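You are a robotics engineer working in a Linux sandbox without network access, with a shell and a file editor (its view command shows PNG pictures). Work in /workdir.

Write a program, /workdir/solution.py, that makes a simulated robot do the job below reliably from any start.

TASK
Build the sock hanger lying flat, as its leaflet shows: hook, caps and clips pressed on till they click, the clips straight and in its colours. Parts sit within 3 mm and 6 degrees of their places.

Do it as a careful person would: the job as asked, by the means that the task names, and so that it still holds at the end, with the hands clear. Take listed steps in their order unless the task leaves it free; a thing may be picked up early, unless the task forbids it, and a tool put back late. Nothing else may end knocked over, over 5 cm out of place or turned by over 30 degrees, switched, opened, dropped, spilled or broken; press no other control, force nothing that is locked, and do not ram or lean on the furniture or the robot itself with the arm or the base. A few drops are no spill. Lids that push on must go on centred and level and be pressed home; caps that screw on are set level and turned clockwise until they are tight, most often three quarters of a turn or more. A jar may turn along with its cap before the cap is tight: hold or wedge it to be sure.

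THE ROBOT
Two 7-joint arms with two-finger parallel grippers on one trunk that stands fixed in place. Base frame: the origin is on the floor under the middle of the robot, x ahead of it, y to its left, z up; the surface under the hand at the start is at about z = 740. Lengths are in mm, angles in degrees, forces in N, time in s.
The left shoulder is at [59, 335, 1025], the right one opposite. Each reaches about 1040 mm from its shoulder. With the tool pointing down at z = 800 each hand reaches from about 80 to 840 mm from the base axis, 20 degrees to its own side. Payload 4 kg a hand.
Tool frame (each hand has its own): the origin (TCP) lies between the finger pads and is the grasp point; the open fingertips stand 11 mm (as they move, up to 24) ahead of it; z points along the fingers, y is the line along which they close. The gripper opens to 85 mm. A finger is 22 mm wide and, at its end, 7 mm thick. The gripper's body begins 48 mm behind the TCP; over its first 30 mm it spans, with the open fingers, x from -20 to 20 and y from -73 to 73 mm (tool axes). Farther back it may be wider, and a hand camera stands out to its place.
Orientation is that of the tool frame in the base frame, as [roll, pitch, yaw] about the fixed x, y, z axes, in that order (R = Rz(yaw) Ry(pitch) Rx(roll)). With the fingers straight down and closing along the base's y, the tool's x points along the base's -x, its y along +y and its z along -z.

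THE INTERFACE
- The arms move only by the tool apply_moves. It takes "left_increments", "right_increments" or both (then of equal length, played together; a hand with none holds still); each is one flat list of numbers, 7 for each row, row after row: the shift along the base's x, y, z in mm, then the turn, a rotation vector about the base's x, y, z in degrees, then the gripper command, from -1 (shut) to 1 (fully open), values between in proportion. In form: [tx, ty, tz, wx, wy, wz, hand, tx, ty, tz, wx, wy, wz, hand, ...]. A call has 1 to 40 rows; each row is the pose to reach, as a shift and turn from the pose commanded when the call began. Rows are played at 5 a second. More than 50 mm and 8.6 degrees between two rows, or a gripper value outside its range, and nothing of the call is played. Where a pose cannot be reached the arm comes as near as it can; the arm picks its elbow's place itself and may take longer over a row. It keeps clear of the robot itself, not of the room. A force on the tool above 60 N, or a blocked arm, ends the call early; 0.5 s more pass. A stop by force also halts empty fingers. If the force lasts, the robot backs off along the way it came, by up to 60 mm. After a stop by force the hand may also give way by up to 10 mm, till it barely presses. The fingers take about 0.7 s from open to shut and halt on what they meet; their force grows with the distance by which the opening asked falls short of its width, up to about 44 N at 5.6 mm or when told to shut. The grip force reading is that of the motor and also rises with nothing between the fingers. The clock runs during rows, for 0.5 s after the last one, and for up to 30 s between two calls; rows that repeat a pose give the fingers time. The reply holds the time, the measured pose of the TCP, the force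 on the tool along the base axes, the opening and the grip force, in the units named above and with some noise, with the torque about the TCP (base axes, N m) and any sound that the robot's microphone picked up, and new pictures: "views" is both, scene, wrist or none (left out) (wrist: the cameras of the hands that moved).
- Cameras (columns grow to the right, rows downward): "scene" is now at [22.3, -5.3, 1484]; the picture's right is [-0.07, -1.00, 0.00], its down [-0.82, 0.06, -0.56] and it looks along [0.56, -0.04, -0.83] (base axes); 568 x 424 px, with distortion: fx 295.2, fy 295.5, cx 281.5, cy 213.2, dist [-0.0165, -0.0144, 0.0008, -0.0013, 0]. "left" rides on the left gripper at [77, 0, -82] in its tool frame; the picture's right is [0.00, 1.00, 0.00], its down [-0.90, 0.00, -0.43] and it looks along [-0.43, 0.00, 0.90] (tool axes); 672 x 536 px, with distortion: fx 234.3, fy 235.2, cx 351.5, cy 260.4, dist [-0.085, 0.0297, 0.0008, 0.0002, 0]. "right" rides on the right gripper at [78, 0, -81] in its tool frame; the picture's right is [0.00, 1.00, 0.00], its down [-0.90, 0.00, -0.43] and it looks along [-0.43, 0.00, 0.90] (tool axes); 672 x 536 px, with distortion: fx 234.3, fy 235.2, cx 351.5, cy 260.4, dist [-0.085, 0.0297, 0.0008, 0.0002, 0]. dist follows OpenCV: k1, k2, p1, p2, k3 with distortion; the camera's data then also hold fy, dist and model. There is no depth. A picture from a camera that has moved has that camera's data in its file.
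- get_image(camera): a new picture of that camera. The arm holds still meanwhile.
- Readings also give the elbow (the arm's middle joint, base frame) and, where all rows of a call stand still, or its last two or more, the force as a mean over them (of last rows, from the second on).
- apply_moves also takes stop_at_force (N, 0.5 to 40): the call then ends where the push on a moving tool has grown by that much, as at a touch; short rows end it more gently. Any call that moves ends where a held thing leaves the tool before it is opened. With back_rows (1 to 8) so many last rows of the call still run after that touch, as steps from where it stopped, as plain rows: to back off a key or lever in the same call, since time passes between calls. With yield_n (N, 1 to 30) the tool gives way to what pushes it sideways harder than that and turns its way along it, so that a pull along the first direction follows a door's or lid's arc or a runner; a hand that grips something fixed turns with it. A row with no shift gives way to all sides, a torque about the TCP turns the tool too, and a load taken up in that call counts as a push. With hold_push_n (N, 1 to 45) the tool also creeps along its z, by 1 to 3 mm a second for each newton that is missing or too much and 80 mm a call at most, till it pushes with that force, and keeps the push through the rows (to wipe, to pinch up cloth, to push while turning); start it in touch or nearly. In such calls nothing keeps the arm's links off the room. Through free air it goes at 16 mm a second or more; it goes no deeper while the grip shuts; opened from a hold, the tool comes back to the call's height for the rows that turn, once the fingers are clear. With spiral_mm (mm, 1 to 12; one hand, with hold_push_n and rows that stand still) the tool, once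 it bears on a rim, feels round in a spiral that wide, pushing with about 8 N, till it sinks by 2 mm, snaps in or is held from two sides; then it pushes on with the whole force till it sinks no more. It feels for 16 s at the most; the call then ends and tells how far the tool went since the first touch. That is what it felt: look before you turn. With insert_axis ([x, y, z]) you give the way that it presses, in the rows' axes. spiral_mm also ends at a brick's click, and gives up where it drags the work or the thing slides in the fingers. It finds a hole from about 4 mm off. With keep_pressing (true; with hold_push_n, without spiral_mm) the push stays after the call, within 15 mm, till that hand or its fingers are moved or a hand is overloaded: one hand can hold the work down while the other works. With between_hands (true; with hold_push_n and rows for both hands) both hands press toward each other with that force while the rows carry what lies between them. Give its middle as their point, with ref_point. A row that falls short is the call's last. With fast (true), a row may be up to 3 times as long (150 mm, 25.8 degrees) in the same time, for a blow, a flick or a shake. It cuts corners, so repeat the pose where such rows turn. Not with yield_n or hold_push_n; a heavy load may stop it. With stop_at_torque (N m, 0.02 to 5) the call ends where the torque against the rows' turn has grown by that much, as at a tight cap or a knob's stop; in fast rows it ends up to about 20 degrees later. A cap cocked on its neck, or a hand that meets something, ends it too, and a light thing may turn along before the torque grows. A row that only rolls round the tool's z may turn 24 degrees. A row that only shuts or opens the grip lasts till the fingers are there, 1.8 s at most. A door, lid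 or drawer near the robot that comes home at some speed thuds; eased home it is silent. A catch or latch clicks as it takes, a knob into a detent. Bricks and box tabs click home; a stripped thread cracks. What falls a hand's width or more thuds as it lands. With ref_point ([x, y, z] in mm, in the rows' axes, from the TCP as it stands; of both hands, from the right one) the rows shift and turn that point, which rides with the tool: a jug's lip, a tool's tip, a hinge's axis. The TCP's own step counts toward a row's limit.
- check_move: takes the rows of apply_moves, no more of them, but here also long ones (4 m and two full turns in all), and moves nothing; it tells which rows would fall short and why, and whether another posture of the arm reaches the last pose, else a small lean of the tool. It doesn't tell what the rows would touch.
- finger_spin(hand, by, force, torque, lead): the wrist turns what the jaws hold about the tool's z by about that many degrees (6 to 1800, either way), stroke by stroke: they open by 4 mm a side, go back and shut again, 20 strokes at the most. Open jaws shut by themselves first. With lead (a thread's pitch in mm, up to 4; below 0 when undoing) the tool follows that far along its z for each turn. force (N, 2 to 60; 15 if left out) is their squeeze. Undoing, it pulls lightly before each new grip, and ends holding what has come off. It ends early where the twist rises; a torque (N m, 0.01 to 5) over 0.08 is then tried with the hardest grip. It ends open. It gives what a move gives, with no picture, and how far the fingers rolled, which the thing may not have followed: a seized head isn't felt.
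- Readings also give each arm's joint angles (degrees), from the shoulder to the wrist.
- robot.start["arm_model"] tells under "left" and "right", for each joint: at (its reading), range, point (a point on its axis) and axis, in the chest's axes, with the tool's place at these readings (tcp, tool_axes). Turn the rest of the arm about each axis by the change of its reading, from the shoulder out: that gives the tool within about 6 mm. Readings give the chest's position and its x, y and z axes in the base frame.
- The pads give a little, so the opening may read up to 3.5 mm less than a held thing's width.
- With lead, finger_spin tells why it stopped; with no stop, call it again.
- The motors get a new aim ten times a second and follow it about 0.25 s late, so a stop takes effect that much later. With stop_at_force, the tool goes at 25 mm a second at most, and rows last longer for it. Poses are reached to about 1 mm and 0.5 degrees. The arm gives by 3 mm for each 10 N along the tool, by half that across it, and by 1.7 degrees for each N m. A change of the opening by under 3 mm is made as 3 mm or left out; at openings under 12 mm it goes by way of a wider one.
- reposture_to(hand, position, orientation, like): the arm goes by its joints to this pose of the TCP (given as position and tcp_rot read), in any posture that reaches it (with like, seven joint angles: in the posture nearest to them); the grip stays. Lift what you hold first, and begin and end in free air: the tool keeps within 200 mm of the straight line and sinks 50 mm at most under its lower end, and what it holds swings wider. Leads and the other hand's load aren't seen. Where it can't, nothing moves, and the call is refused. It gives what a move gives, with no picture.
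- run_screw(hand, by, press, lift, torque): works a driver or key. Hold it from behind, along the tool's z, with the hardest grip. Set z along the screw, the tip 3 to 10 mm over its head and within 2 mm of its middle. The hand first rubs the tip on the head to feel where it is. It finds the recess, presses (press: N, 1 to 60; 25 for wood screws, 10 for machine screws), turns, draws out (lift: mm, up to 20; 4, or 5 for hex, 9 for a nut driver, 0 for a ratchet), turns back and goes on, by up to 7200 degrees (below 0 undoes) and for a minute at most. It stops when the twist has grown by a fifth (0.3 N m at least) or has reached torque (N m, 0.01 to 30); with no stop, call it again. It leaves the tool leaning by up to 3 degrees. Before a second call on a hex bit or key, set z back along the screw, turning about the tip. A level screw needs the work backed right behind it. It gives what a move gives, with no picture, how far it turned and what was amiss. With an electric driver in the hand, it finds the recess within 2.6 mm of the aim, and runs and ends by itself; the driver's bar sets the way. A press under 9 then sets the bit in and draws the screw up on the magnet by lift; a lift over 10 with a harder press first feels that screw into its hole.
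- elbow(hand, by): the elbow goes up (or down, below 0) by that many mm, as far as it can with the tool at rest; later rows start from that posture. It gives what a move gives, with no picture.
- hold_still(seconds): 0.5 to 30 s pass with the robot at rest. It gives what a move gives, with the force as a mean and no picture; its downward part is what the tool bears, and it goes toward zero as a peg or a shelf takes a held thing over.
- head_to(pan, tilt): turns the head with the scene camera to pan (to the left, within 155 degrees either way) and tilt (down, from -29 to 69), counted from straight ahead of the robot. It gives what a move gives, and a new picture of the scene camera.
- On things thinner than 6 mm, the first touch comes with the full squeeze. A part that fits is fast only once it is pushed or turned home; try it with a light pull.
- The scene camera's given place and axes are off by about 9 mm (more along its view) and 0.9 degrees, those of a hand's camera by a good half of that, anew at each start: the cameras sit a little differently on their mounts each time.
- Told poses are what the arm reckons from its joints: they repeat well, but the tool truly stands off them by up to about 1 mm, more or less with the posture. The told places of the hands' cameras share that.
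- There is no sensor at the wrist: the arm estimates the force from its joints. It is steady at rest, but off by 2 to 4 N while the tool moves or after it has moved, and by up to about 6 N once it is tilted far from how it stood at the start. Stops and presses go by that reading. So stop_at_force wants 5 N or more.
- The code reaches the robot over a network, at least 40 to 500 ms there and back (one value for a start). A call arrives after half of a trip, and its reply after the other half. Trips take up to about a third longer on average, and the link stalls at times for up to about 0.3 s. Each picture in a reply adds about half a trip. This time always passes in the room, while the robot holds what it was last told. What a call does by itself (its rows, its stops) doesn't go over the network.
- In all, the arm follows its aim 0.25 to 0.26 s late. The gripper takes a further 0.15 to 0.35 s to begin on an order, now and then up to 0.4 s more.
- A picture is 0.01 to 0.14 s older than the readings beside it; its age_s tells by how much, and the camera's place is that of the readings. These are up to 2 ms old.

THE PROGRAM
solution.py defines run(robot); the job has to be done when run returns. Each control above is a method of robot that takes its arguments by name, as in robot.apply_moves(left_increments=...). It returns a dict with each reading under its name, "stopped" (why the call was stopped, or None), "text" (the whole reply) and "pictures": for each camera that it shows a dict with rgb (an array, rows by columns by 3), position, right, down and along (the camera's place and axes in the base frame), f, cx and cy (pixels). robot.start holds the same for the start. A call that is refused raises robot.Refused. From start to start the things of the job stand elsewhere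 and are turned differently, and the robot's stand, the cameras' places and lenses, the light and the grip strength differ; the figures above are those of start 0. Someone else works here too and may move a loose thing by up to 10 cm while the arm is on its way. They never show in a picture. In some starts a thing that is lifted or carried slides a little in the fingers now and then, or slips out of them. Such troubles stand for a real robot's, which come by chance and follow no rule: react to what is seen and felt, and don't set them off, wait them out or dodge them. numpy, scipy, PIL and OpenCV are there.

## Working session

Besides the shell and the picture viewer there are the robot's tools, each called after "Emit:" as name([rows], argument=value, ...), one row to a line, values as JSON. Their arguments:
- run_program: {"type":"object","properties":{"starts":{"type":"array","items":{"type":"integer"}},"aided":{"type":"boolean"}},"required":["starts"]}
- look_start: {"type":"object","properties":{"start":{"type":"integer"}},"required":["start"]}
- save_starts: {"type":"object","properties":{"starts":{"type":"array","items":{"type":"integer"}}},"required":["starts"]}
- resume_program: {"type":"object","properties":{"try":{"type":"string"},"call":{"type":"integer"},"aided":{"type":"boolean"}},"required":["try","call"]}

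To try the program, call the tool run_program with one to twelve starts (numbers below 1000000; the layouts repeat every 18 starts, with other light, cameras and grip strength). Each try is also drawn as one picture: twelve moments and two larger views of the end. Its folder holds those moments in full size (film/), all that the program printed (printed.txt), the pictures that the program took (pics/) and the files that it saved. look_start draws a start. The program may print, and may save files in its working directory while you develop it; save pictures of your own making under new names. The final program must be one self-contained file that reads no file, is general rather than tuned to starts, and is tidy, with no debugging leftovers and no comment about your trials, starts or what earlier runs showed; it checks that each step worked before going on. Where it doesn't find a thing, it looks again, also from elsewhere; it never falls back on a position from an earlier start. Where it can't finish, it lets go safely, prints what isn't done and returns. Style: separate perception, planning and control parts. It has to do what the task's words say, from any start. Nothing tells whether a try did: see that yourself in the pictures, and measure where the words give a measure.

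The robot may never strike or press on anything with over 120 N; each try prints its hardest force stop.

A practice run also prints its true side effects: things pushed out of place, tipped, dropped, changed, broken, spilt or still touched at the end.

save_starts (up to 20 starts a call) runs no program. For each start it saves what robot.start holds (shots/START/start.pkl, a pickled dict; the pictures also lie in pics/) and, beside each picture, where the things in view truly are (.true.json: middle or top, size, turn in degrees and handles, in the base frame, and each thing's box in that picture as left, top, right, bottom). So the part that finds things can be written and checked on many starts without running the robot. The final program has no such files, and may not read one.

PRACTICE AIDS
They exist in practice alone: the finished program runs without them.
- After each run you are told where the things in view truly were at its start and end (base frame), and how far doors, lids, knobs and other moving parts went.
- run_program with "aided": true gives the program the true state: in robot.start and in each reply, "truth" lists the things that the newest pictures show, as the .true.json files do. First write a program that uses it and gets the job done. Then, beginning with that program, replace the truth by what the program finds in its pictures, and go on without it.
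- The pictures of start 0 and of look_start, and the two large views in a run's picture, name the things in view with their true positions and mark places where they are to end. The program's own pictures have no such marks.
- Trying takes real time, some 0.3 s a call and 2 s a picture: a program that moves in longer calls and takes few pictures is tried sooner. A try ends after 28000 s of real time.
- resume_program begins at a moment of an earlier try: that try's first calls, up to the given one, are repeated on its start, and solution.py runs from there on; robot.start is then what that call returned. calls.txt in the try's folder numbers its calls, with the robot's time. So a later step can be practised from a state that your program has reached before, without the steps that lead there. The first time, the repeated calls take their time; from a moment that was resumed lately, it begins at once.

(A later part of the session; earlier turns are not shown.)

View /workdir/v/a.png

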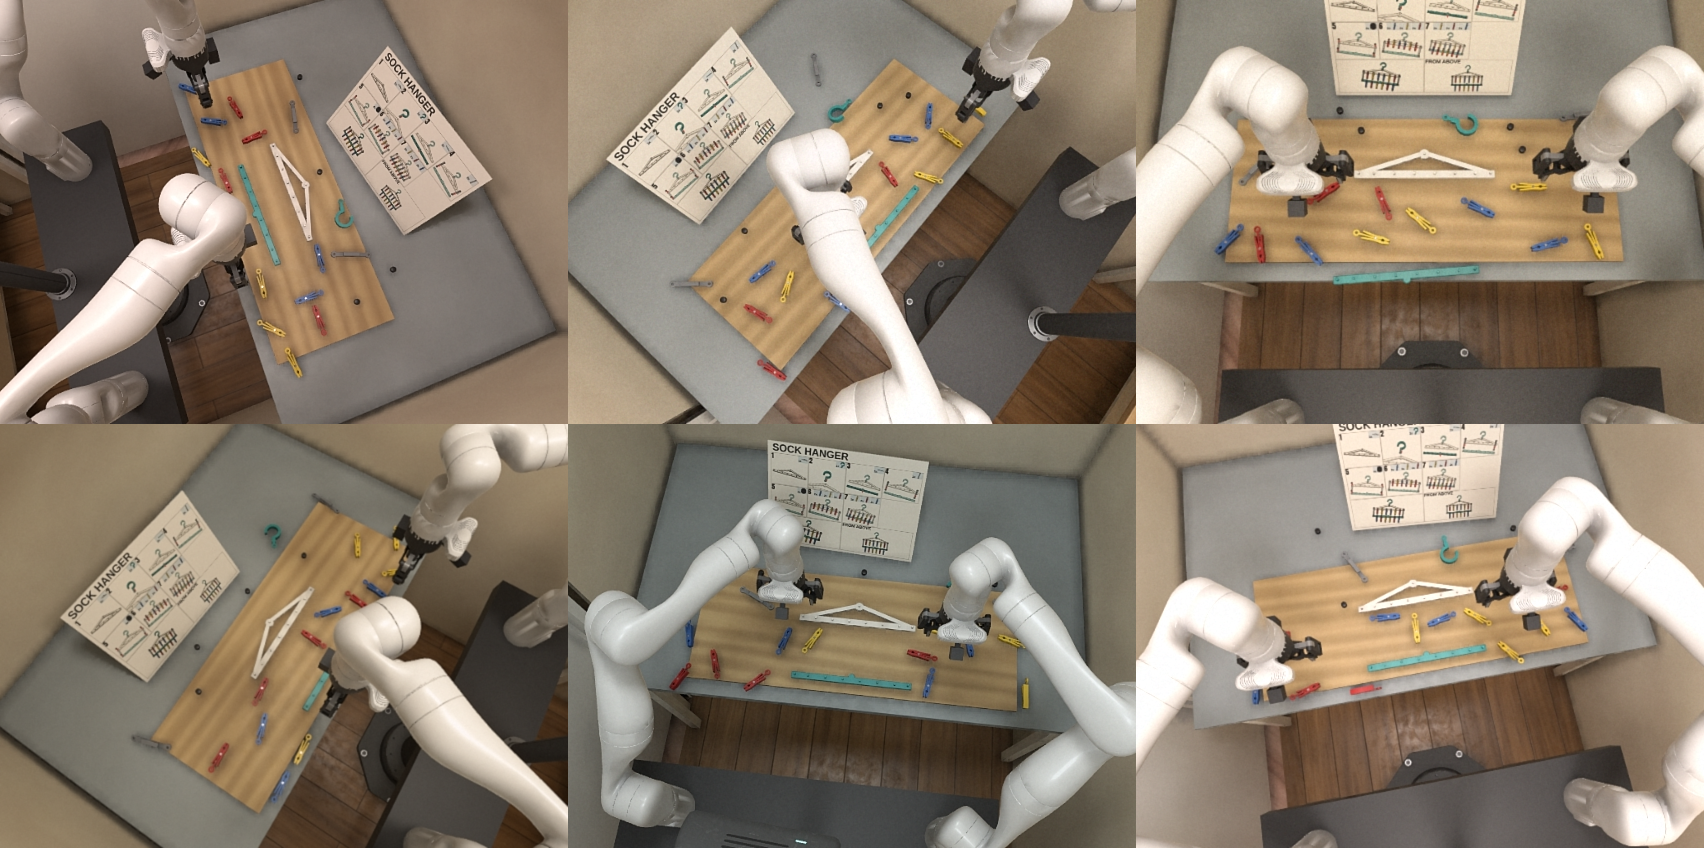

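View /workdir/v/b.png

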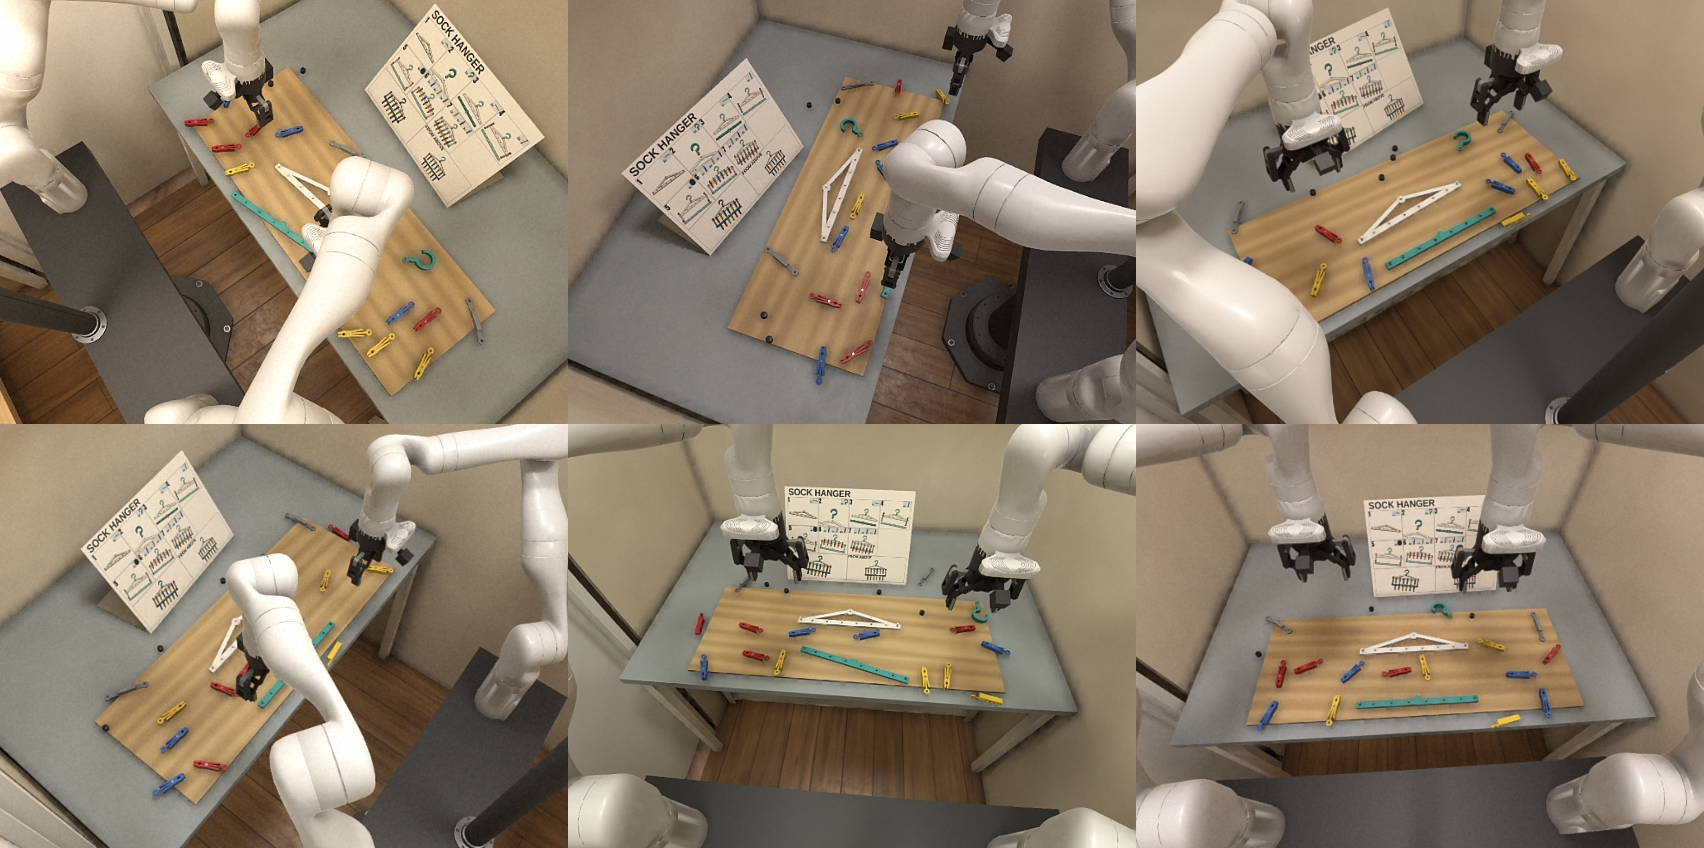

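```bash
cd /workdir; cat > base.py <<'E'
import numpy as np, cv2, pickle
from scipy.spatial.transform import Rotation as Rot
def rpy(a): return Rot.from_euler('xyz',a,degrees=True).as_matrix()
def rz(a): return rpy([0,0,a])
def ry(a): return rpy([0,a,0])
def rx(a): return rpy([a,0,0])
DOWN=rpy([180,0,180])
class A:
    def __init__(s,robot):
        s.r=robot; s.last=robot.start
        s.p={h:np.array(robot.start[h+'_position'],float) for h in('left','right')}
        s.R={h:rpy(robot.start[h+'_tcp_rot']) for h in('left','right')}
        s.g={h:robot.start[h+'_width']/42.5-1 for h in('left','right')}
        s.n=0
    def go(s,h,p=None,R=None,w=None,step=40,rs=8,hold=0,**k):
        p=s.p[h] if p is None else np.array(p,float); R=s.R[h] if R is None else R
        if w is not None: s.g[h]=w/42.5-1
        s.g[h]=float(np.clip(s.g[h],-1,1))
        d=p-s.p[h]; rv=Rot.from_matrix(R@s.R[h].T).as_rotvec(degrees=True)
        n=int(max(1,np.ceil(np.linalg.norm(d)/step),np.ceil(np.linalg.norm(rv)/rs)))
        rows=[]
        for i in list(range(1,n+1))+[n]*hold: rows+=[*(d*i/n),*(rv*i/n),s.g[h]]
        o=s.last=s.r.apply_moves(**{h+'_increments':[float(x) for x in rows]},**k)
        if o['stopped'] or 'hold_push_n' in k: s.p[h]=np.array(o[h+'_position']); s.R[h]=rpy(o[h+'_tcp_rot'])
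        else: s.p[h]=p; s.R[h]=R
        print(h,'->',p.round(1),'at',o[h+'_position'],o[h+'_tcp_rot'],'F',o[h+'_contact_force'],'w',o[h+'_width'],o['stopped'],'t',o['t'])
        return o
    def pic(s,h,name):
        o=s.r.get_image(camera=h)
        pickle.dump(o,open(name+'.pkl','wb'))
        return o
E
cat base.py > solution.py; cat >> solution.py <<'E'
def run(robot):
    a=A(robot)
    a.go('right',[400,-350,1060])
    print(a.last['text'])
    o=a.pic('scene','s'); print(o.keys()); print(o['text'])
    for i,(p,t) in enumerate([([620,0,1000],60),([680,100,1000],65),([680,-100,1000],65),([680,100,900],65),([680,-100,900],65),([690,-10,920],65),([670,-100,850],55),([670,100,850],55)]):
        a.go('left',p,ry(-t)@DOWN,w=85)
        a.pic('left','leaf%d'%i)
E
```

```text
(no output)
```

Emit:
run_program(starts=[0], aided=true)

```text
start 0: the program ran to its end; ended at 17 s after 18 calls; force stops 0; side effects: none; picture: runs/002_start0/film.png
truly, at the start (base frame, mm): white hanger frame middle [515.0, -15.0, 760.0], turned -90.0 degrees; teal hanger bar middle [329.0, -15.0, 760.0], turned -90.0 degrees; grey hanger link middle [610.0, 408.0, 755.0], turned -35.0 degrees; grey hanger link middle [555.0, -405.0, 755.0], turned -90.0 degrees; teal hanger hook middle [631.0, -113.0, 756.0], turned -53.0 degrees; black press cap middle [505.0, 447.0, 746.0], turned 147.0 degrees; black press cap middle [661.0, 118.0, 746.0], turned -161.0 degrees; black press cap middle [606.0, -205.0, 755.0], turned 31.0 degrees; black press cap middle [738.0, -378.0, 746.0], turned 84.0 degrees; red hanger clip middle [416.0, 39.0, 756.0], turned 10.0 degrees; yellow hanger clip middle [262.0, -233.0, 749.0], turned -78.0 degrees; blue hanger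 clip middle [425.0, 160.0, 756.0], turned -135.0 degrees; blue hanger clip middle [387.0, -307.0, 756.0], turned 175.0 degrees; yellow hanger clip middle [490.0, -242.0, 756.0], turned -25.0 degrees; red hanger clip middle [430.0, 360.0, 756.0], turned -90.0 degrees; blue hanger clip middle [301.0, -347.0, 756.0], turned 85.0 degrees
truly, at the end (base frame, mm): white hanger frame middle [515.0, -15.0, 760.0], turned -90.0 degrees; teal hanger bar middle [329.0, -15.0, 760.0], turned -90.0 degrees; grey hanger link middle [610.0, 408.0, 755.0], turned -35.0 degrees; grey hanger link middle [555.0, -405.0, 755.0], turned -90.0 degrees; teal hanger hook middle [631.0, -113.0, 756.0], turned -53.0 degrees; black press cap middle [505.0, 447.0, 746.0], turned 147.0 degrees; black press cap middle [661.0, 118.0, 746.0], turned -161.0 degrees; black press cap middle [606.0, -205.0, 755.0], turned 31.0 degrees; black press cap middle [738.0, -378.0, 746.0], turned 84.0 degrees; red hanger clip middle [416.0, 39.0, 756.0], turned 10.0 degrees; yellow hanger clip middle [262.0, -233.0, 749.0], turned -78.0 degrees; blue hanger clip middle [425.0, 160.0, 756.0], turned -135.0 degrees; blue hanger clip middle [387.0, -307.0, 756.0], turned 175.0 degrees; yellow hanger clip middle [490.0, -242.0, 756.0], turned -25.0 degrees; red hanger clip middle [430.0, 360.0, 756.0], turned -90.0 degrees; blue hanger clip middle [301.0, -347.0, 756.0], turned 85.0 degrees
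right -> [ 400. -350. 1060.] at [400.2, -349.8, 1060.4] [179.8, 0.1, -180.0] F [-1.9, 2.5, -0.1] w 85.2 None t 1.9
t: 1.9
left_position: [513.6, 177.8, 1034.3]
left_tcp_rot: [180.0, 0.0, 180.0]
left_contact_force: [-1.5, -0.5, 1.2]
left_wrist_torque: [0.29, -0.2, 0.2]
left_width: 85.2
left_grasp_force: 0.1
left_joint angles: [-7.0, 29.9, -42.9, 77.0, 20.1, 80.8, 144.8]
left_elbow: [263.0, 362.1, 1392.0]
right_position: [400.2, -349.8, 1060.4]
right_tcp_rot: [179.8, 0.1, -180.0]
right_contact_force: [-1.9, 2.5, -0.1]
right_wrist_torque: [-0.26, -0.19, 0.15]
right_width: 85.2
right_grasp_force: 0.0
right_joint angles: [-48.5, 9.1, -51.6, 97.6, 7.1, 76.7, 175.6]
right_elbow: [95.1, -380.9, 1441.0]
right joints allow a turn about the tool's z of: [350.0, 0.0]
chest position: [-0.1, -0.1, 1025.0]
chest axes: [[1.0, -0.0001, 0.0], [0.0001, 1.0, 0.0], [0.0, 0.0, 1.0]]
head pan, tilt: [-3.8, 55.7]
dict_keys(['stopped', 'text', 'taken', 'truth', 'pictures'])
taken
left -> [ 620.    0. 1000.] at [620.0, 0.3, 1000.2] [-180.0, 60.0, 180.0] F [-1.3, 0.3, 1.4] w 85.2 None t 4.6
left -> [ 680.  100. 1000.] at [678.7, 99.6, 999.6] [-179.4, 65.0, -179.6] F [-2.4, 3.1, 1.4] w 85.2 None t 6.0
left -> [ 680. -100. 1000.] at [679.9, -99.9, 999.8] [-179.7, 65.0, -179.4] F [-2.2, 2.0, 2.7] w 85.2 None t 7.8
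left -> [680. 100. 900.] at [679.9, 99.7, 899.7] [-179.4, 65.1, -179.4] F [-3.2, 2.1, 2.3] w 85.2 None t 10.0
left -> [ 680. -100.  900.] at [679.8, -100.6, 899.7] [-179.7, 65.0, -179.4] F [-1.7, 0.5, 1.8] w 85.2 None t 11.8
left -> [690. -10. 920.] at [689.3, -10.7, 920.4] [-179.2, 65.1, -179.4] F [-2.4, 2.2, 2.2] w 85.2 None t 13.2
left -> [ 670. -100.  850.] at [670.0, -100.3, 849.7] [-180.0, 55.3, -179.7] F [-3.1, 2.2, 0.8] w 85.2 None t 14.6
left -> [670. 100. 850.] at [670.0, 99.6, 849.6] [180.0, 55.2, -179.9] F [-2.8, 0.2, 1.1] w 85.2 None t 17.1
```

```bash
cd /workdir; ls runs/002_start0 runs/002_start0/pics; cat runs/002_start0/calls.txt | head; python3 -c "
import cv2,numpy as np,glob
f=sorted(glob.glob('runs/002_start0/pics/*left.png'))[1:]
print(f)
im=[cv2.imread(i)[::-1,::-1] for i in f]
im=[im[i] for i in (0,1,2,5,6,7)]
cv2.imwrite('v/a.png',np.vstack([np.hstack(im[:3]),np.hstack(im[3:])]))
"
```

```text
runs/002_start0:
calls.txt
film
film.png
leaf0.pkl
leaf1.pkl
leaf2.pkl
leaf3.pkl
leaf4.pkl
leaf5.pkl
leaf6.pkl
leaf7.pkl
pics
printed.txt
s.pkl
solution.py

runs/002_start0/pics:
000_left.json
000_left.png
000_right.json
000_right.png
000_scene.json
000_scene.png
002_scene.json
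002_scene.png
004_left.json
004_left.png
006_left.json
006_left.png
009_left.json
009_left.png
011_left.json
011_left.png
013_left.json
013_left.png
016_left.json
016_left.png
018_left.json
018_left.png
020_left.json
020_left.png
1 1.9 s apply_moves
2 2.0 s get_image
3 4.6 s apply_moves
4 4.8 s get_image
5 6.0 s apply_moves
6 6.2 s get_image
7 7.8 s apply_moves
8 8.0 s get_image
9 10.0 s apply_moves
10 10.1 s get_image
['runs/002_start0/pics/004_left.png', 'runs/002_start0/pics/006_left.png', 'runs/002_start0/pics/009_left.png', 'runs/002_start0/pics/011_left.png', 'runs/002_start0/pics/013_left.png', 'runs/002_start0/pics/016_left.png', 'runs/002_start0/pics/018_left.png', 'runs/002_start0/pics/020_left.png']
```

View /workdir/v/a.png

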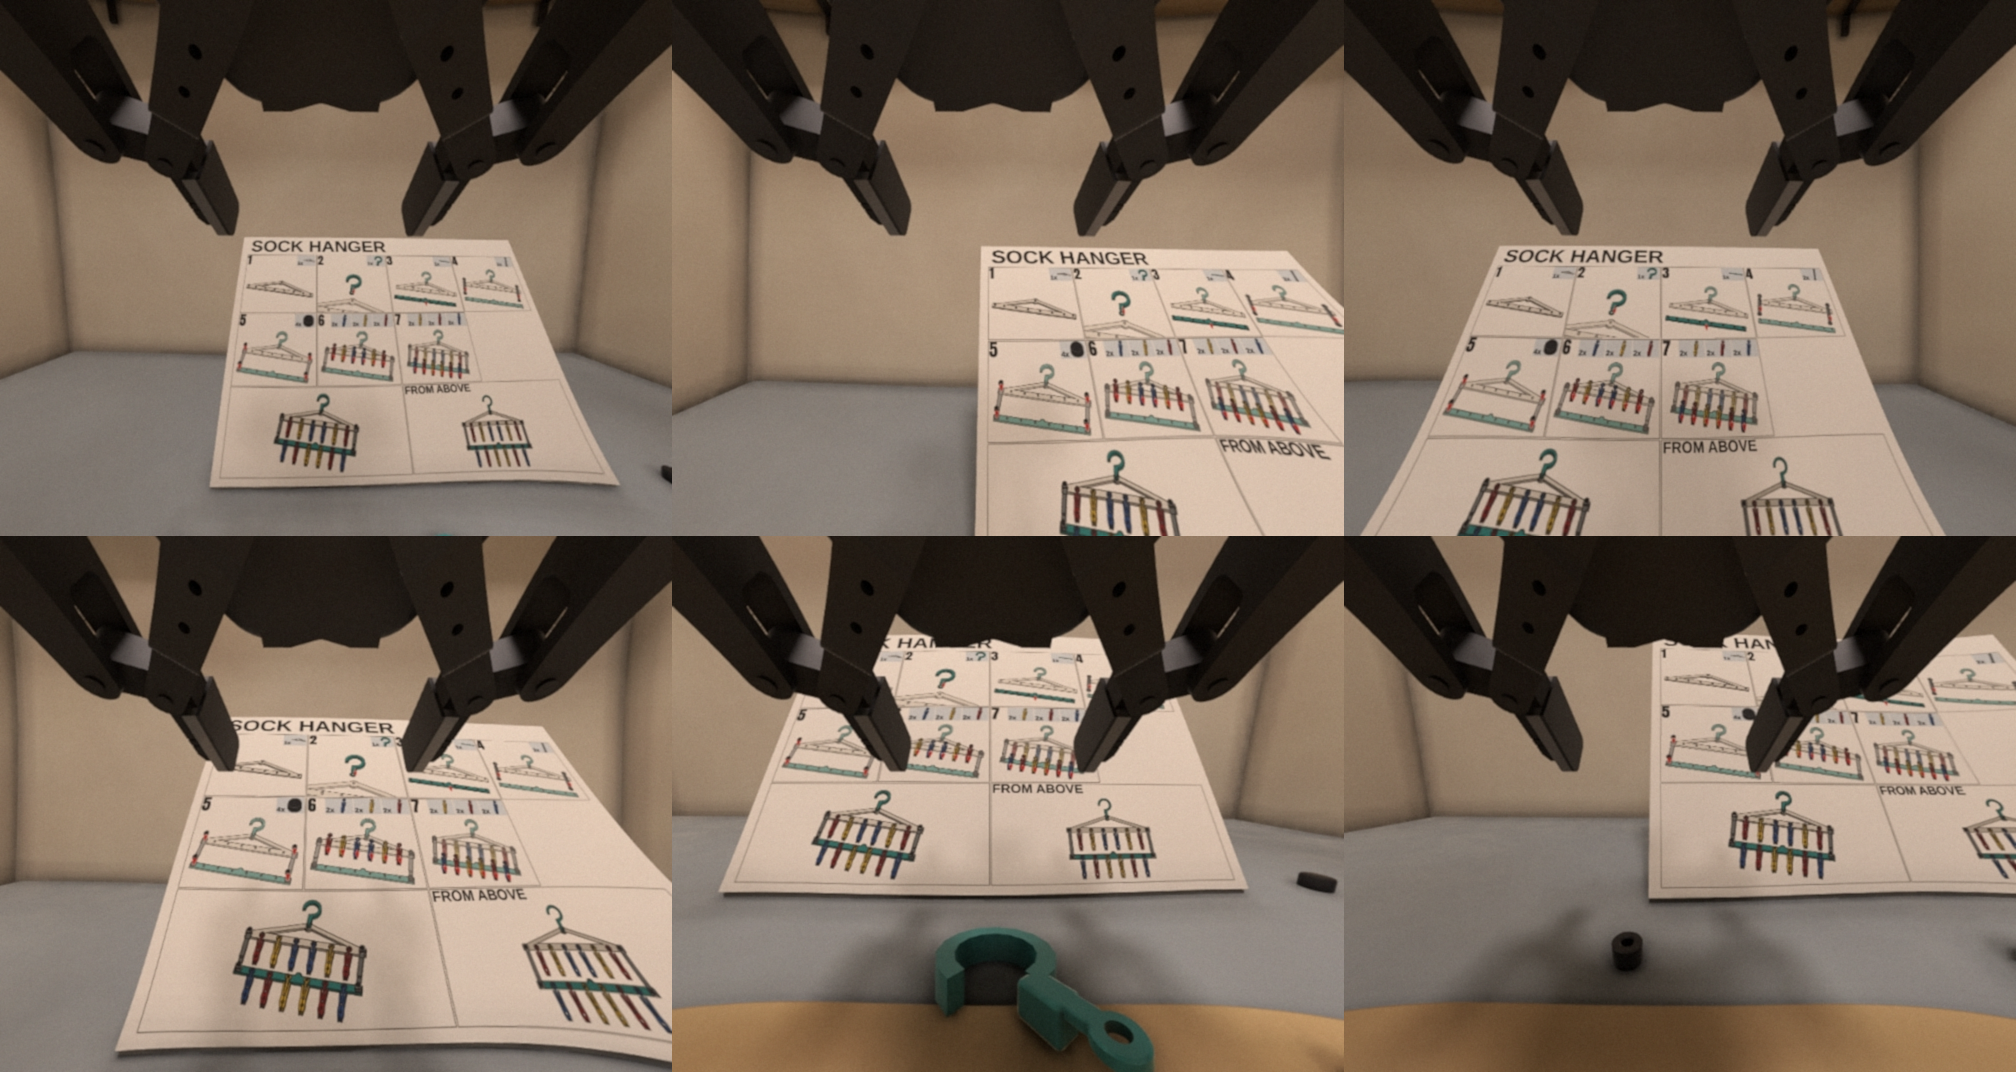

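View /workdir/runs/002_start0/film.png

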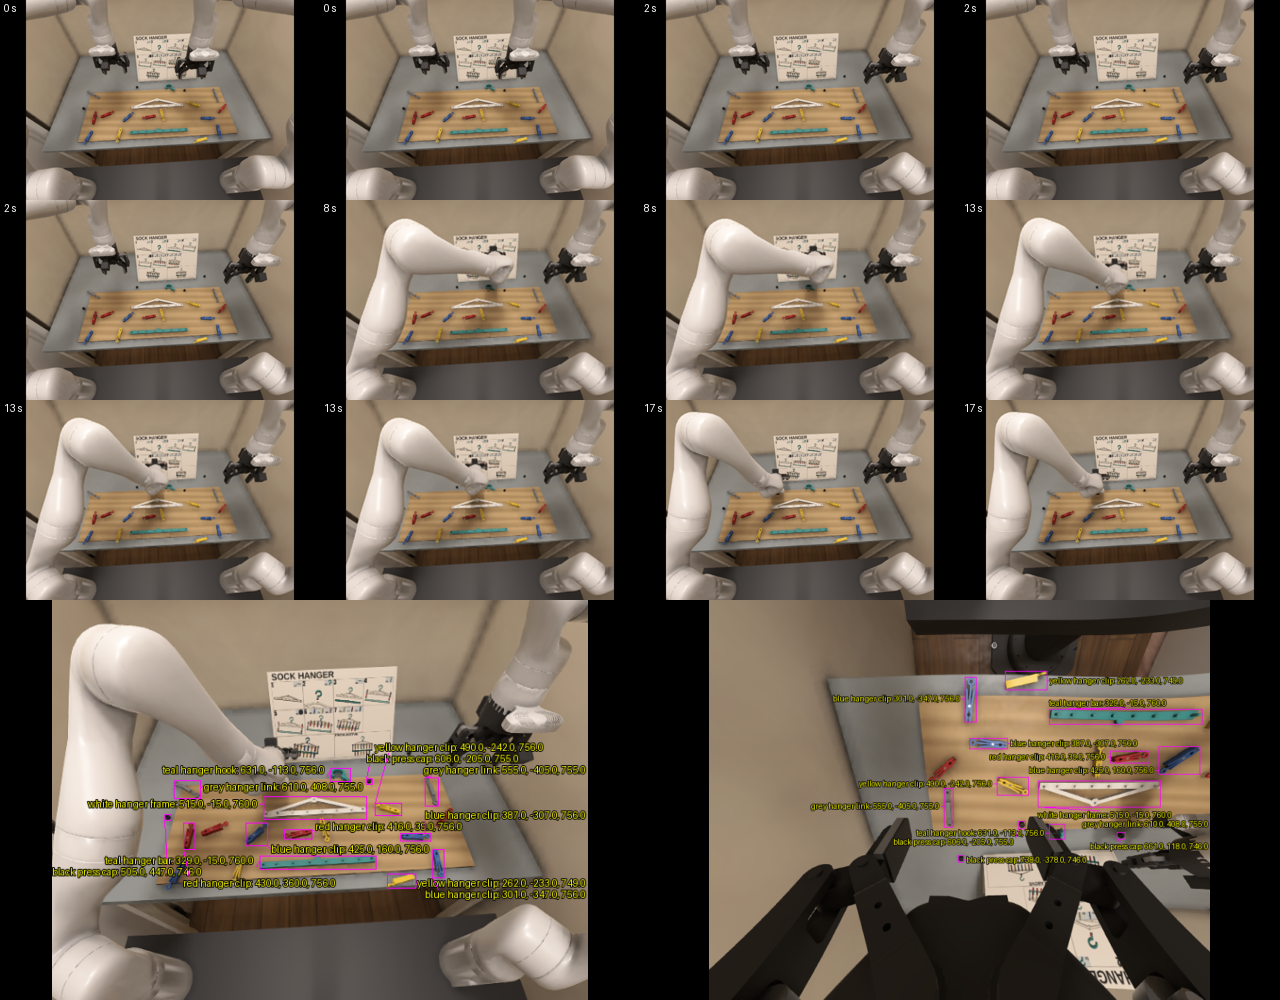

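```bash
cd /workdir; cat > cam.py <<'E'
import numpy as np, cv2, json, pickle
class Cam:
    def __init__(s,d,rgb=None):
        s.p=np.array(d['position'],float); R=np.array([d['right'],d['down'],d['along']],float)
        u,_,vt=np.linalg.svd(R); s.R=u@vt
        s.K=np.array([[d['f'],0,d['cx']],[0,d.get('fy',d['f']),d['cy']],[0,0,1]]); s.dist=np.array(d.get('dist',[0]*5),float)
        s.rgb=d.get('rgb',rgb)
    def proj(s,P):
        P=np.asarray(P,float); q=(P-s.p)@s.R.T; z=np.maximum(q[...,2],1e-3); x=q[...,0]/z; y=q[...,1]/z
        k1,k2,p1,p2,k3=s.dist; r=x*x+y*y; k=1+r*(k1+r*(k2+r*k3))
        xd=x*k+2*p1*x*y+p2*(r+2*x*x); yd=y*k+p1*(r+2*y*y)+2*p2*x*y
        return np.stack([xd*s.K[0,0]+s.K[0,2],yd*s.K[1,1]+s.K[1,2]],-1)
    def ray(s,uv):
        n=cv2.undistortPointsIter(np.array(uv,float).reshape(-1,1,2),s.K,s.dist,None,None,(3,50,1e-9)).reshape(-1,2)
        d=np.c_[n,np.ones(len(n))]@s.R
        return d/np.linalg.norm(d,axis=1)[:,None]
    def onz(s,uv,z):
        d=s.ray(uv); return s.p+d*((z-s.p[2])/d[:,2])[:,None]
    def rect(s,o,u,v,w,h,res):
        a,b=np.meshgrid(np.arange(int(w/res))*res,np.arange(int(h/res))*res)
        m=s.proj(np.array(o)+a[...,None]*np.array(u)+b[...,None]*np.array(v)).astype(np.float32)
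        return cv2.remap(s.rgb,m[...,0],m[...,1],cv2.INTER_CUBIC)
def load(f):
    return Cam(json.load(open(f.replace('.png','.json'))),cv2.imread(f)[...,::-1].copy())
def tri(obs):
    A=np.zeros((3,3));b=np.zeros(3)
    for c,uv in obs:
        d=c.ray(uv)[0];M=np.eye(3)-np.outer(d,d);A+=M;b+=M@c.p
    return np.linalg.solve(A,b)
def save(n,im): cv2.imwrite(n,np.ascontiguousarray(im[...,::-1]))
E
python3 -c "
from cam import *
d='runs/002_start0/pics/'
a,b,c,e=[load(d+n+'_left.png') for n in('004','009','018','006')]
f=lambda u,v:(671-u,535-v)
print(tri([(a,f(245,237)),(b,f(1499-1344,246)),(e,f(981-672,246))]),tri([(a,f(509,240)),(b,f(1818-1344,249))]))
print(tri([(a,f(210,487)),(c,f(47,356))]),tri([(a,f(619,486)),(c,f(575,353))]))
"
```

```text
[ 865.39134666  113.0353378  1003.68593145] [ 866.66628072 -300.48586558 1001.7133837 ]
[715.83114141 109.66634211 743.94351736] [ 726.02417391 -308.14630514  742.16352936]
```

```bash
cd /workdir; cat base.py > solution.py; cat >> solution.py <<'E'
def run(robot):
    a=A(robot)
    a.go('right',[400,-450,1060])
    up=np.array([0.49,0,0.872]); n=np.array([-0.872,0,0.49])
    a.go('left',[640,0,1000],ry(-60)@DOWN,w=85)
    i=0
    for v,ys in ((300,(60,-45,-150,-255)),(215,(-150,-45,60)),(135,(10,-200))):
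        for y in ys:
            a.go('left',np.array([721,y,742])+up*v+n*35)
            a.pic('left','leaf%d'%i); i+=1
    a.go('left',[600,-100,950])
    a.go('left',[560,0,900],DOWN)
    def look(name,x,y,z=800,t=0):
        a.go('left',[x+60,y,z],ry(-t)@DOWN)
        a.pic('left',name)
    look('fmid',515,-15)
    look('fl',490,100)
    look('fr',490,-130)
    look('hook',620,-113)
    look('cap',606,-205)
    look('capu',640,118)
    look('link',610,408)
    look('clip',430,360)
    look('clip2',416,39)
    look('bmid',329,-15)
    look('bl',329,100)
    look('clips',262,-100,850)
    a.go('left',[500,300,1000])
    a.go('right',[322,-233,900])
    a.go('right',[322,-233,800]); a.pic('right','side')
    a.go('right',[615,-405,800]); a.pic('right','link2')
    a.go('right',[555,-405,830],ry(-50)@DOWN); a.pic('right','link3')
    a.go('right',[420,-307,830],ry(-50)@DOWN); a.pic('right','clip3')
    a.go('right',[500,-130,830],ry(-50)@DOWN); a.pic('right','fr2')
    a.go('right',[530,-15,830],ry(-50)@DOWN); a.pic('right','fm2')
E
```

```text
(no output)
```

Emit:
run_program(starts=[0], aided=true)

```text
start 0: the program ran to its end; ended at 74 s after 60 calls; force stops 0; side effects: none; picture: runs/003_start0/film.png
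truly, at the start (base frame, mm): white hanger frame middle [515.0, -15.0, 760.0], turned -90.0 degrees; teal hanger bar middle [329.0, -15.0, 760.0], turned -90.0 degrees; grey hanger link middle [610.0, 408.0, 755.0], turned -35.0 degrees; grey hanger link middle [555.0, -405.0, 755.0], turned -90.0 degrees; teal hanger hook middle [631.0, -113.0, 756.0], turned -53.0 degrees; black press cap middle [505.0, 447.0, 746.0], turned 147.0 degrees; black press cap middle [661.0, 118.0, 746.0], turned -161.0 degrees; black press cap middle [606.0, -205.0, 755.0], turned 31.0 degrees; black press cap middle [738.0, -378.0, 746.0], turned 84.0 degrees; red hanger clip middle [416.0, 39.0, 756.0], turned 10.0 degrees; yellow hanger clip middle [262.0, -233.0, 749.0], turned -78.0 degrees; blue hanger clip middle [425.0, 160.0, 756.0], turned -135.0 degrees; blue hanger clip middle [387.0, -307.0, 756.0], turned 175.0 degrees; yellow hanger clip middle [490.0, -242.0, 756.0], turned -25.0 degrees; red hanger clip middle [430.0, 360.0, 756.0], turned -90.0 degrees; blue hanger clip middle [301.0, -347.0, 756.0], turned 85.0 degrees
truly, at the end (base frame, mm): white hanger frame middle [515.0, -15.0, 760.0], turned -90.0 degrees; teal hanger bar middle [329.0, -15.0, 760.0], turned -90.0 degrees; grey hanger link middle [610.0, 408.0, 755.0], turned -35.0 degrees; grey hanger link middle [555.0, -405.0, 755.0], turned -90.0 degrees; teal hanger hook middle [631.0, -113.0, 756.0], turned -53.0 degrees; black press cap middle [505.0, 447.0, 746.0], turned 147.0 degrees; black press cap middle [661.0, 118.0, 746.0], turned -161.0 degrees; black press cap middle [606.0, -205.0, 755.0], turned 31.0 degrees; black press cap middle [738.0, -378.0, 746.0], turned 84.0 degrees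; red hanger clip middle [416.0, 39.0, 756.0], turned 10.0 degrees; yellow hanger clip middle [262.0, -233.0, 749.0], turned -78.0 degrees; blue hanger clip middle [425.0, 160.0, 756.0], turned -135.0 degrees; blue hanger clip middle [387.0, -307.0, 756.0], turned 175.0 degrees; yellow hanger clip middle [490.0, -242.0, 756.0], turned -25.0 degrees; red hanger clip middle [430.0, 360.0, 756.0], turned -90.0 degrees; blue hanger clip middle [301.0, -347.0, 756.0], turned 85.0 degrees
-> [550. 100. 800.] at [549.0, 174.1, 800.2] [-179.6, 0.3, -180.0] F [-2.8, -0.2, 2.2] w 85.2 None t 30.4
left -> [ 550. -130.  800.] at [550.0, -55.5, 799.6] [179.9, 0.1, -179.8] F [-1.6, 0.9, 2.2] w 85.2 None t 32.4
left -> [ 680. -113.  800.] at [679.0, -38.1, 799.8] [-179.9, 0.1, -179.9] F [-0.4, 0.9, 1.2] w 85.2 None t 34.9
left -> [ 666. -205.  800.] at [673.3, -69.9, 800.2] [-179.8, 0.3, -179.9] F [0.1, -0.9, 1.2] w 85.2 None t 36.2
left -> [700. 118. 800.] at [707.2, 253.2, 799.8] [-179.5, 0.3, 180.0] F [-1.4, 0.3, 0.5] w 85.2 None t 39.1
left -> [670. 408. 800.] at [683.5, 535.4, 811.0] [179.7, 1.0, 179.2] F [-0.4, -1.1, -0.5] w 85.2 None t 41.5
left -> [490. 360. 800.] at [683.4, 533.8, 809.6] [179.7, 0.9, 178.9] F [-2.3, 2.1, 1.9] w 85.2 stopped in row 2 (left hand): the arm was blocked (upper arm on something outside); the commanded pose is now the measured one t 42.5
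left -> [476.  39. 800.] at [474.7, 40.2, 797.4] [179.8, 0.2, -179.8] F [-1.7, 1.5, -0.1] w 85.2 None t 46.2
left -> [389. -15. 800.] at [387.1, -13.8, 797.5] [179.9, 0.4, -179.9] F [-1.5, 2.3, 2.0] w 85.2 None t 47.6
left -> [389. 100. 800.] at [387.6, 100.9, 797.6] [180.0, 0.2, -179.9] F [-1.5, 1.3, -0.2] w 85.2 None t 49.8
left -> [ 322. -100.  850.] at [321.8, -98.1, 847.7] [-179.8, 0.1, -179.7] F [-2.6, 0.5, 0.1] w 85.2 None t 52.5
left -> [ 500.  300. 1000.] at [499.2, 300.1, 997.1] [-179.9, 0.1, -179.7] F [-1.1, 0.3, 0.6] w 85.2 None t 56.5
right -> [ 322. -233.  900.] at [321.7, -232.5, 900.3] [-180.0, 0.0, 179.9] F [-2.1, -0.9, 0.1] w 85.2 None t 58.8
right -> [ 322. -233.  800.] at [321.5, -232.8, 800.5] [-180.0, -0.1, 180.0] F [-0.3, -0.5, 3.3] w 85.2 None t 60.1
right -> [ 615. -405.  800.] at [615.1, -405.3, 800.4] [179.9, -0.1, 180.0] F [-3.3, 2.4, 2.4] w 85.2 None t 62.8
right -> [ 555. -405.  830.] at [567.7, -403.7, 822.9] [-179.6, 37.7, -179.7] F [-3.0, 2.1, -1.0] w 85.2 stopped in row 7 (right hand): the arm was blocked (upper arm on something outside); the commanded pose is now the measured one t 66.6
right -> [ 420. -307.  830.] at [521.4, -373.3, 829.3] [-179.0, 41.8, -178.6] F [-1.7, 0.1, -0.2] w 85.2 stopped in row 3 (right hand): the arm was blocked (upper arm on something outside); the commanded pose is now the measured one t 68.8
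right -> [ 500. -130.  830.] at [500.6, -130.6, 830.1] [-179.6, 50.0, -179.9] F [-4.8, 0.1, 0.9] w 85.2 None t 71.7
right -> [530. -15. 830.] at [530.5, -15.7, 830.5] [179.9, 50.0, -180.0] F [-3.1, 0.7, -2.0] w 85.2 None t 74.1
```

```bash
cd /workdir; head -16 runs/003_start0/printed.txt; ls runs/003_start0/film; python3 -c "
import pickle
d=pickle.load(open('runs/003_start0/fl.pkl','rb')); print(d['truth'])
from cam import *
ims=[]
for i in range(9):
    c=Cam(pickle.load(open('runs/003_start0/leaf%d.pkl'%i,'rb'))['pictures']['left']); print(c.p)
    ims.append(c.rgb[::-1,::-1][236:,100:560])
save('v/a.png',np.vstack([np.hstack(ims[i:i+3]) for i in(0,3,6)]))
"
```

```text
right -> [ 400. -450. 1060.] at [399.5, -449.7, 1060.0] [179.7, 0.2, -180.0] F [-0.9, 1.8, -0.2] w 85.2 None t 2.4
left -> [ 640.    0. 1000.] at [640.3, 0.0, 999.6] [-180.0, 60.1, -179.7] F [-3.1, 2.3, 0.3] w 85.2 None t 5.1
left -> [ 837.5   60.  1020.8] at [837.7, 60.3, 1021.1] [-180.0, 60.0, -179.8] F [-2.8, 2.8, 0.4] w 85.2 None t 6.9
left -> [ 837.5  -45.  1020.8] at [837.4, -43.9, 1022.1] [-180.0, 60.1, -179.8] F [-2.0, 1.9, 1.9] w 85.2 None t 9.1
left -> [ 837.5 -150.  1020.8] at [837.9, -149.2, 1021.3] [-180.0, 60.1, -179.8] F [-0.9, 3.1, -1.3] w 85.2 None t 11.3
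left -> [ 837.5 -255.  1020.8] at [836.5, -179.2, 1020.2] [-179.9, 60.1, -179.8] F [-2.3, 2.8, 2.1] w 85.2 None t 12.6
left -> [ 795.8 -150.   946.6] at [795.2, -75.7, 945.8] [179.9, 60.2, 179.8] F [-3.6, 1.7, 2.1] w 85.2 None t 15.7
left -> [795.8 -45.  946.6] at [794.7, 29.7, 945.4] [-179.8, 60.2, 179.9] F [-2.3, 3.0, 2.3] w 85.2 None t 17.1
left -> [795.8  60.  946.6] at [795.2, 134.6, 946.4] [180.0, 60.3, 179.9] F [-1.2, 1.8, 3.1] w 85.2 None t 18.6
left -> [756.6  10.  876.9] at [756.6, 84.5, 876.5] [179.9, 60.3, 179.9] F [-2.0, 1.6, 0.0] w 85.2 None t 20.0
left -> [ 756.6 -200.   876.9] at [756.2, -124.2, 877.4] [180.0, 60.2, 179.9] F [-1.2, 2.6, 1.8] w 85.2 None t 22.8
left -> [ 600. -100.  950.] at [599.2, -24.8, 949.1] [180.0, 60.2, 179.8] F [-1.0, 1.1, 3.0] w 85.2 None t 25.3
left -> [560.   0. 900.] at [558.7, 73.8, 900.1] [-179.7, 0.1, 179.8] F [-0.3, 2.4, 1.3] w 85.2 None t 27.8
left -> [575. -15. 800.] at [575.0, 59.6, 799.1] [-179.9, 0.1, -179.9] F [-0.9, 1.2, 3.2] w 85.2 None t 29.0
left -> [550. 100. 800.] at [549.0, 174.1, 800.2] [-179.6, 0.3, -180.0] F [-2.8, -0.2, 2.2] w 85.2 None t 30.4
left -> [ 550. -130.  800.] at [550.0, -55.5, 799.6] [179.9, 0.1, -179.8] F [-1.6, 0.9, 2.2] w 85.2 None t 32.4
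00_0s.png
01_5s.png
02_11s.png
03_23s.png
04_29s.png
05_35s.png
06_42s.png
07_48s.png
08_53s.png
09_67s.png
10_72s.png
11_74s.png
[{'name': 'white hanger frame', 'centre': [515.0, -15.0, 760.0], 'size': [320.0, 69.0, 23.0], 'yaw': -90.0, 'tilt': 0, 'foot_top_z': [749.0, 772.0]}, {'name': 'teal hanger bar', 'centre': [329.0, -15.0, 760.0], 'size': [320.0, 27.0, 23.0], 'yaw': -90.0, 'tilt': 0, 'foot_top_z': [749.0, 772.0]}, {'name': 'grey hanger link', 'centre': [610.0, 408.0, 755.0], 'size': [18.0, 114.0, 13.0], 'yaw': -35.0, 'tilt': 0, 'foot_top_z': [749.0, 762.0]}, {'name': 'grey hanger link', 'centre': [555.0, -405.0, 755.0], 'size': [18.0, 114.0, 13.0], 'yaw': -90.0, 'tilt': 0, 'foot_top_z': [749.0, 762.0]}, {'name': 'teal hanger hook', 'centre': [631.0, -113.0, 756.0], 'size': [52.0, 85.0, 14.0], 'yaw': -53.0, 'tilt': 14, 'foot_top_z': [738.0, 774.0]}, {'name': 'black press cap', 'centre': [505.0, 447.0, 746.0], 'size': [16.0, 16.0, 12.0], 'yaw': 147.0, 'tilt': 180, 'foot_top_z': [740.0, 752.0]}, {'name': 'black press cap', 'centre': [661.0, 118.0, 746.0], 'size': [16.0, 16.0, 12.0], 'yaw': -161.0, 'tilt': 180, 'foot_top_z': [740.0, 752.0]}, {'name': 'black press cap', 'centre': [606.0, -205.0, 755.0], 'size': [16.0, 16.0, 12.0], 'yaw': 31.0, 'tilt': 0, 'foot_top_z': [749.0, 761.0]}, {'name': 'red hanger clip', 'centre': [416.0, 39.0, 756.0], 'size': [18.0, 82.0, 14.0], 'yaw': 10.0, 'tilt': 0, 'foot_top_z': [749.0, 763.0]}, {'name': 'yellow hanger clip', 'centre': [262.0, -233.0, 749.0], 'size': [18.0, 82.0, 14.0], 'yaw': -78.0, 'tilt': 90, 'foot_top_z': [738.0, 759.0]}, {'name': 'blue hanger clip', 'centre': [425.0, 160.0, 756.0], 'size': [18.0, 82.0, 14.0], 'yaw': -135.0, 'tilt': 0, 'foot_top_z': [749.0, 763.0]}, {'name': 'blue hanger clip', 'centre': [387.0, -307.0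, 756.0], 'size': [18.0, 82.0, 14.0], 'yaw': 175.0, 'tilt': 0, 'foot_top_z': [749.0, 763.0]}, {'name': 'yellow hanger clip', 'centre': [490.0, -242.0, 756.0], 'size': [18.0, 82.0, 14.0], 'yaw': -25.0, 'tilt': 0, 'foot_top_z': [749.0, 763.0]}, {'name': 'red hanger clip', 'centre': [430.0, 360.0, 756.0], 'size': [18.0, 82.0, 14.0], 'yaw': -90.0, 'tilt': 0, 'foot_top_z': [749.0, 763.0]}, {'name': 'blue hanger clip', 'centre': [301.0, -347.0, 756.0], 'size': [18.0, 82.0, 14.0], 'yaw': 85.0, 'tilt': 0, 'foot_top_z': [749.0, 763.0]}, {'name': 'red hanger clip', 'centre': [449.0, 286.0, 756.0], 'size': [18.0, 82.0, 14.0], 'yaw': -157.0, 'tilt': 0, 'foot_top_z': [749.0, 763.0]}]
[729.   59.7 996.3]
[728.4 -45.  997. ]
[ 729.1 -150.3  996.5]
[ 728.  -180.   995.2]
[686.3 -76.1 920.6]
[686.2  29.9 920.7]
[686.7 134.1 921.2]
[647.6  84.1 850.8]
[ 647.3 -124.5  852.5]
```

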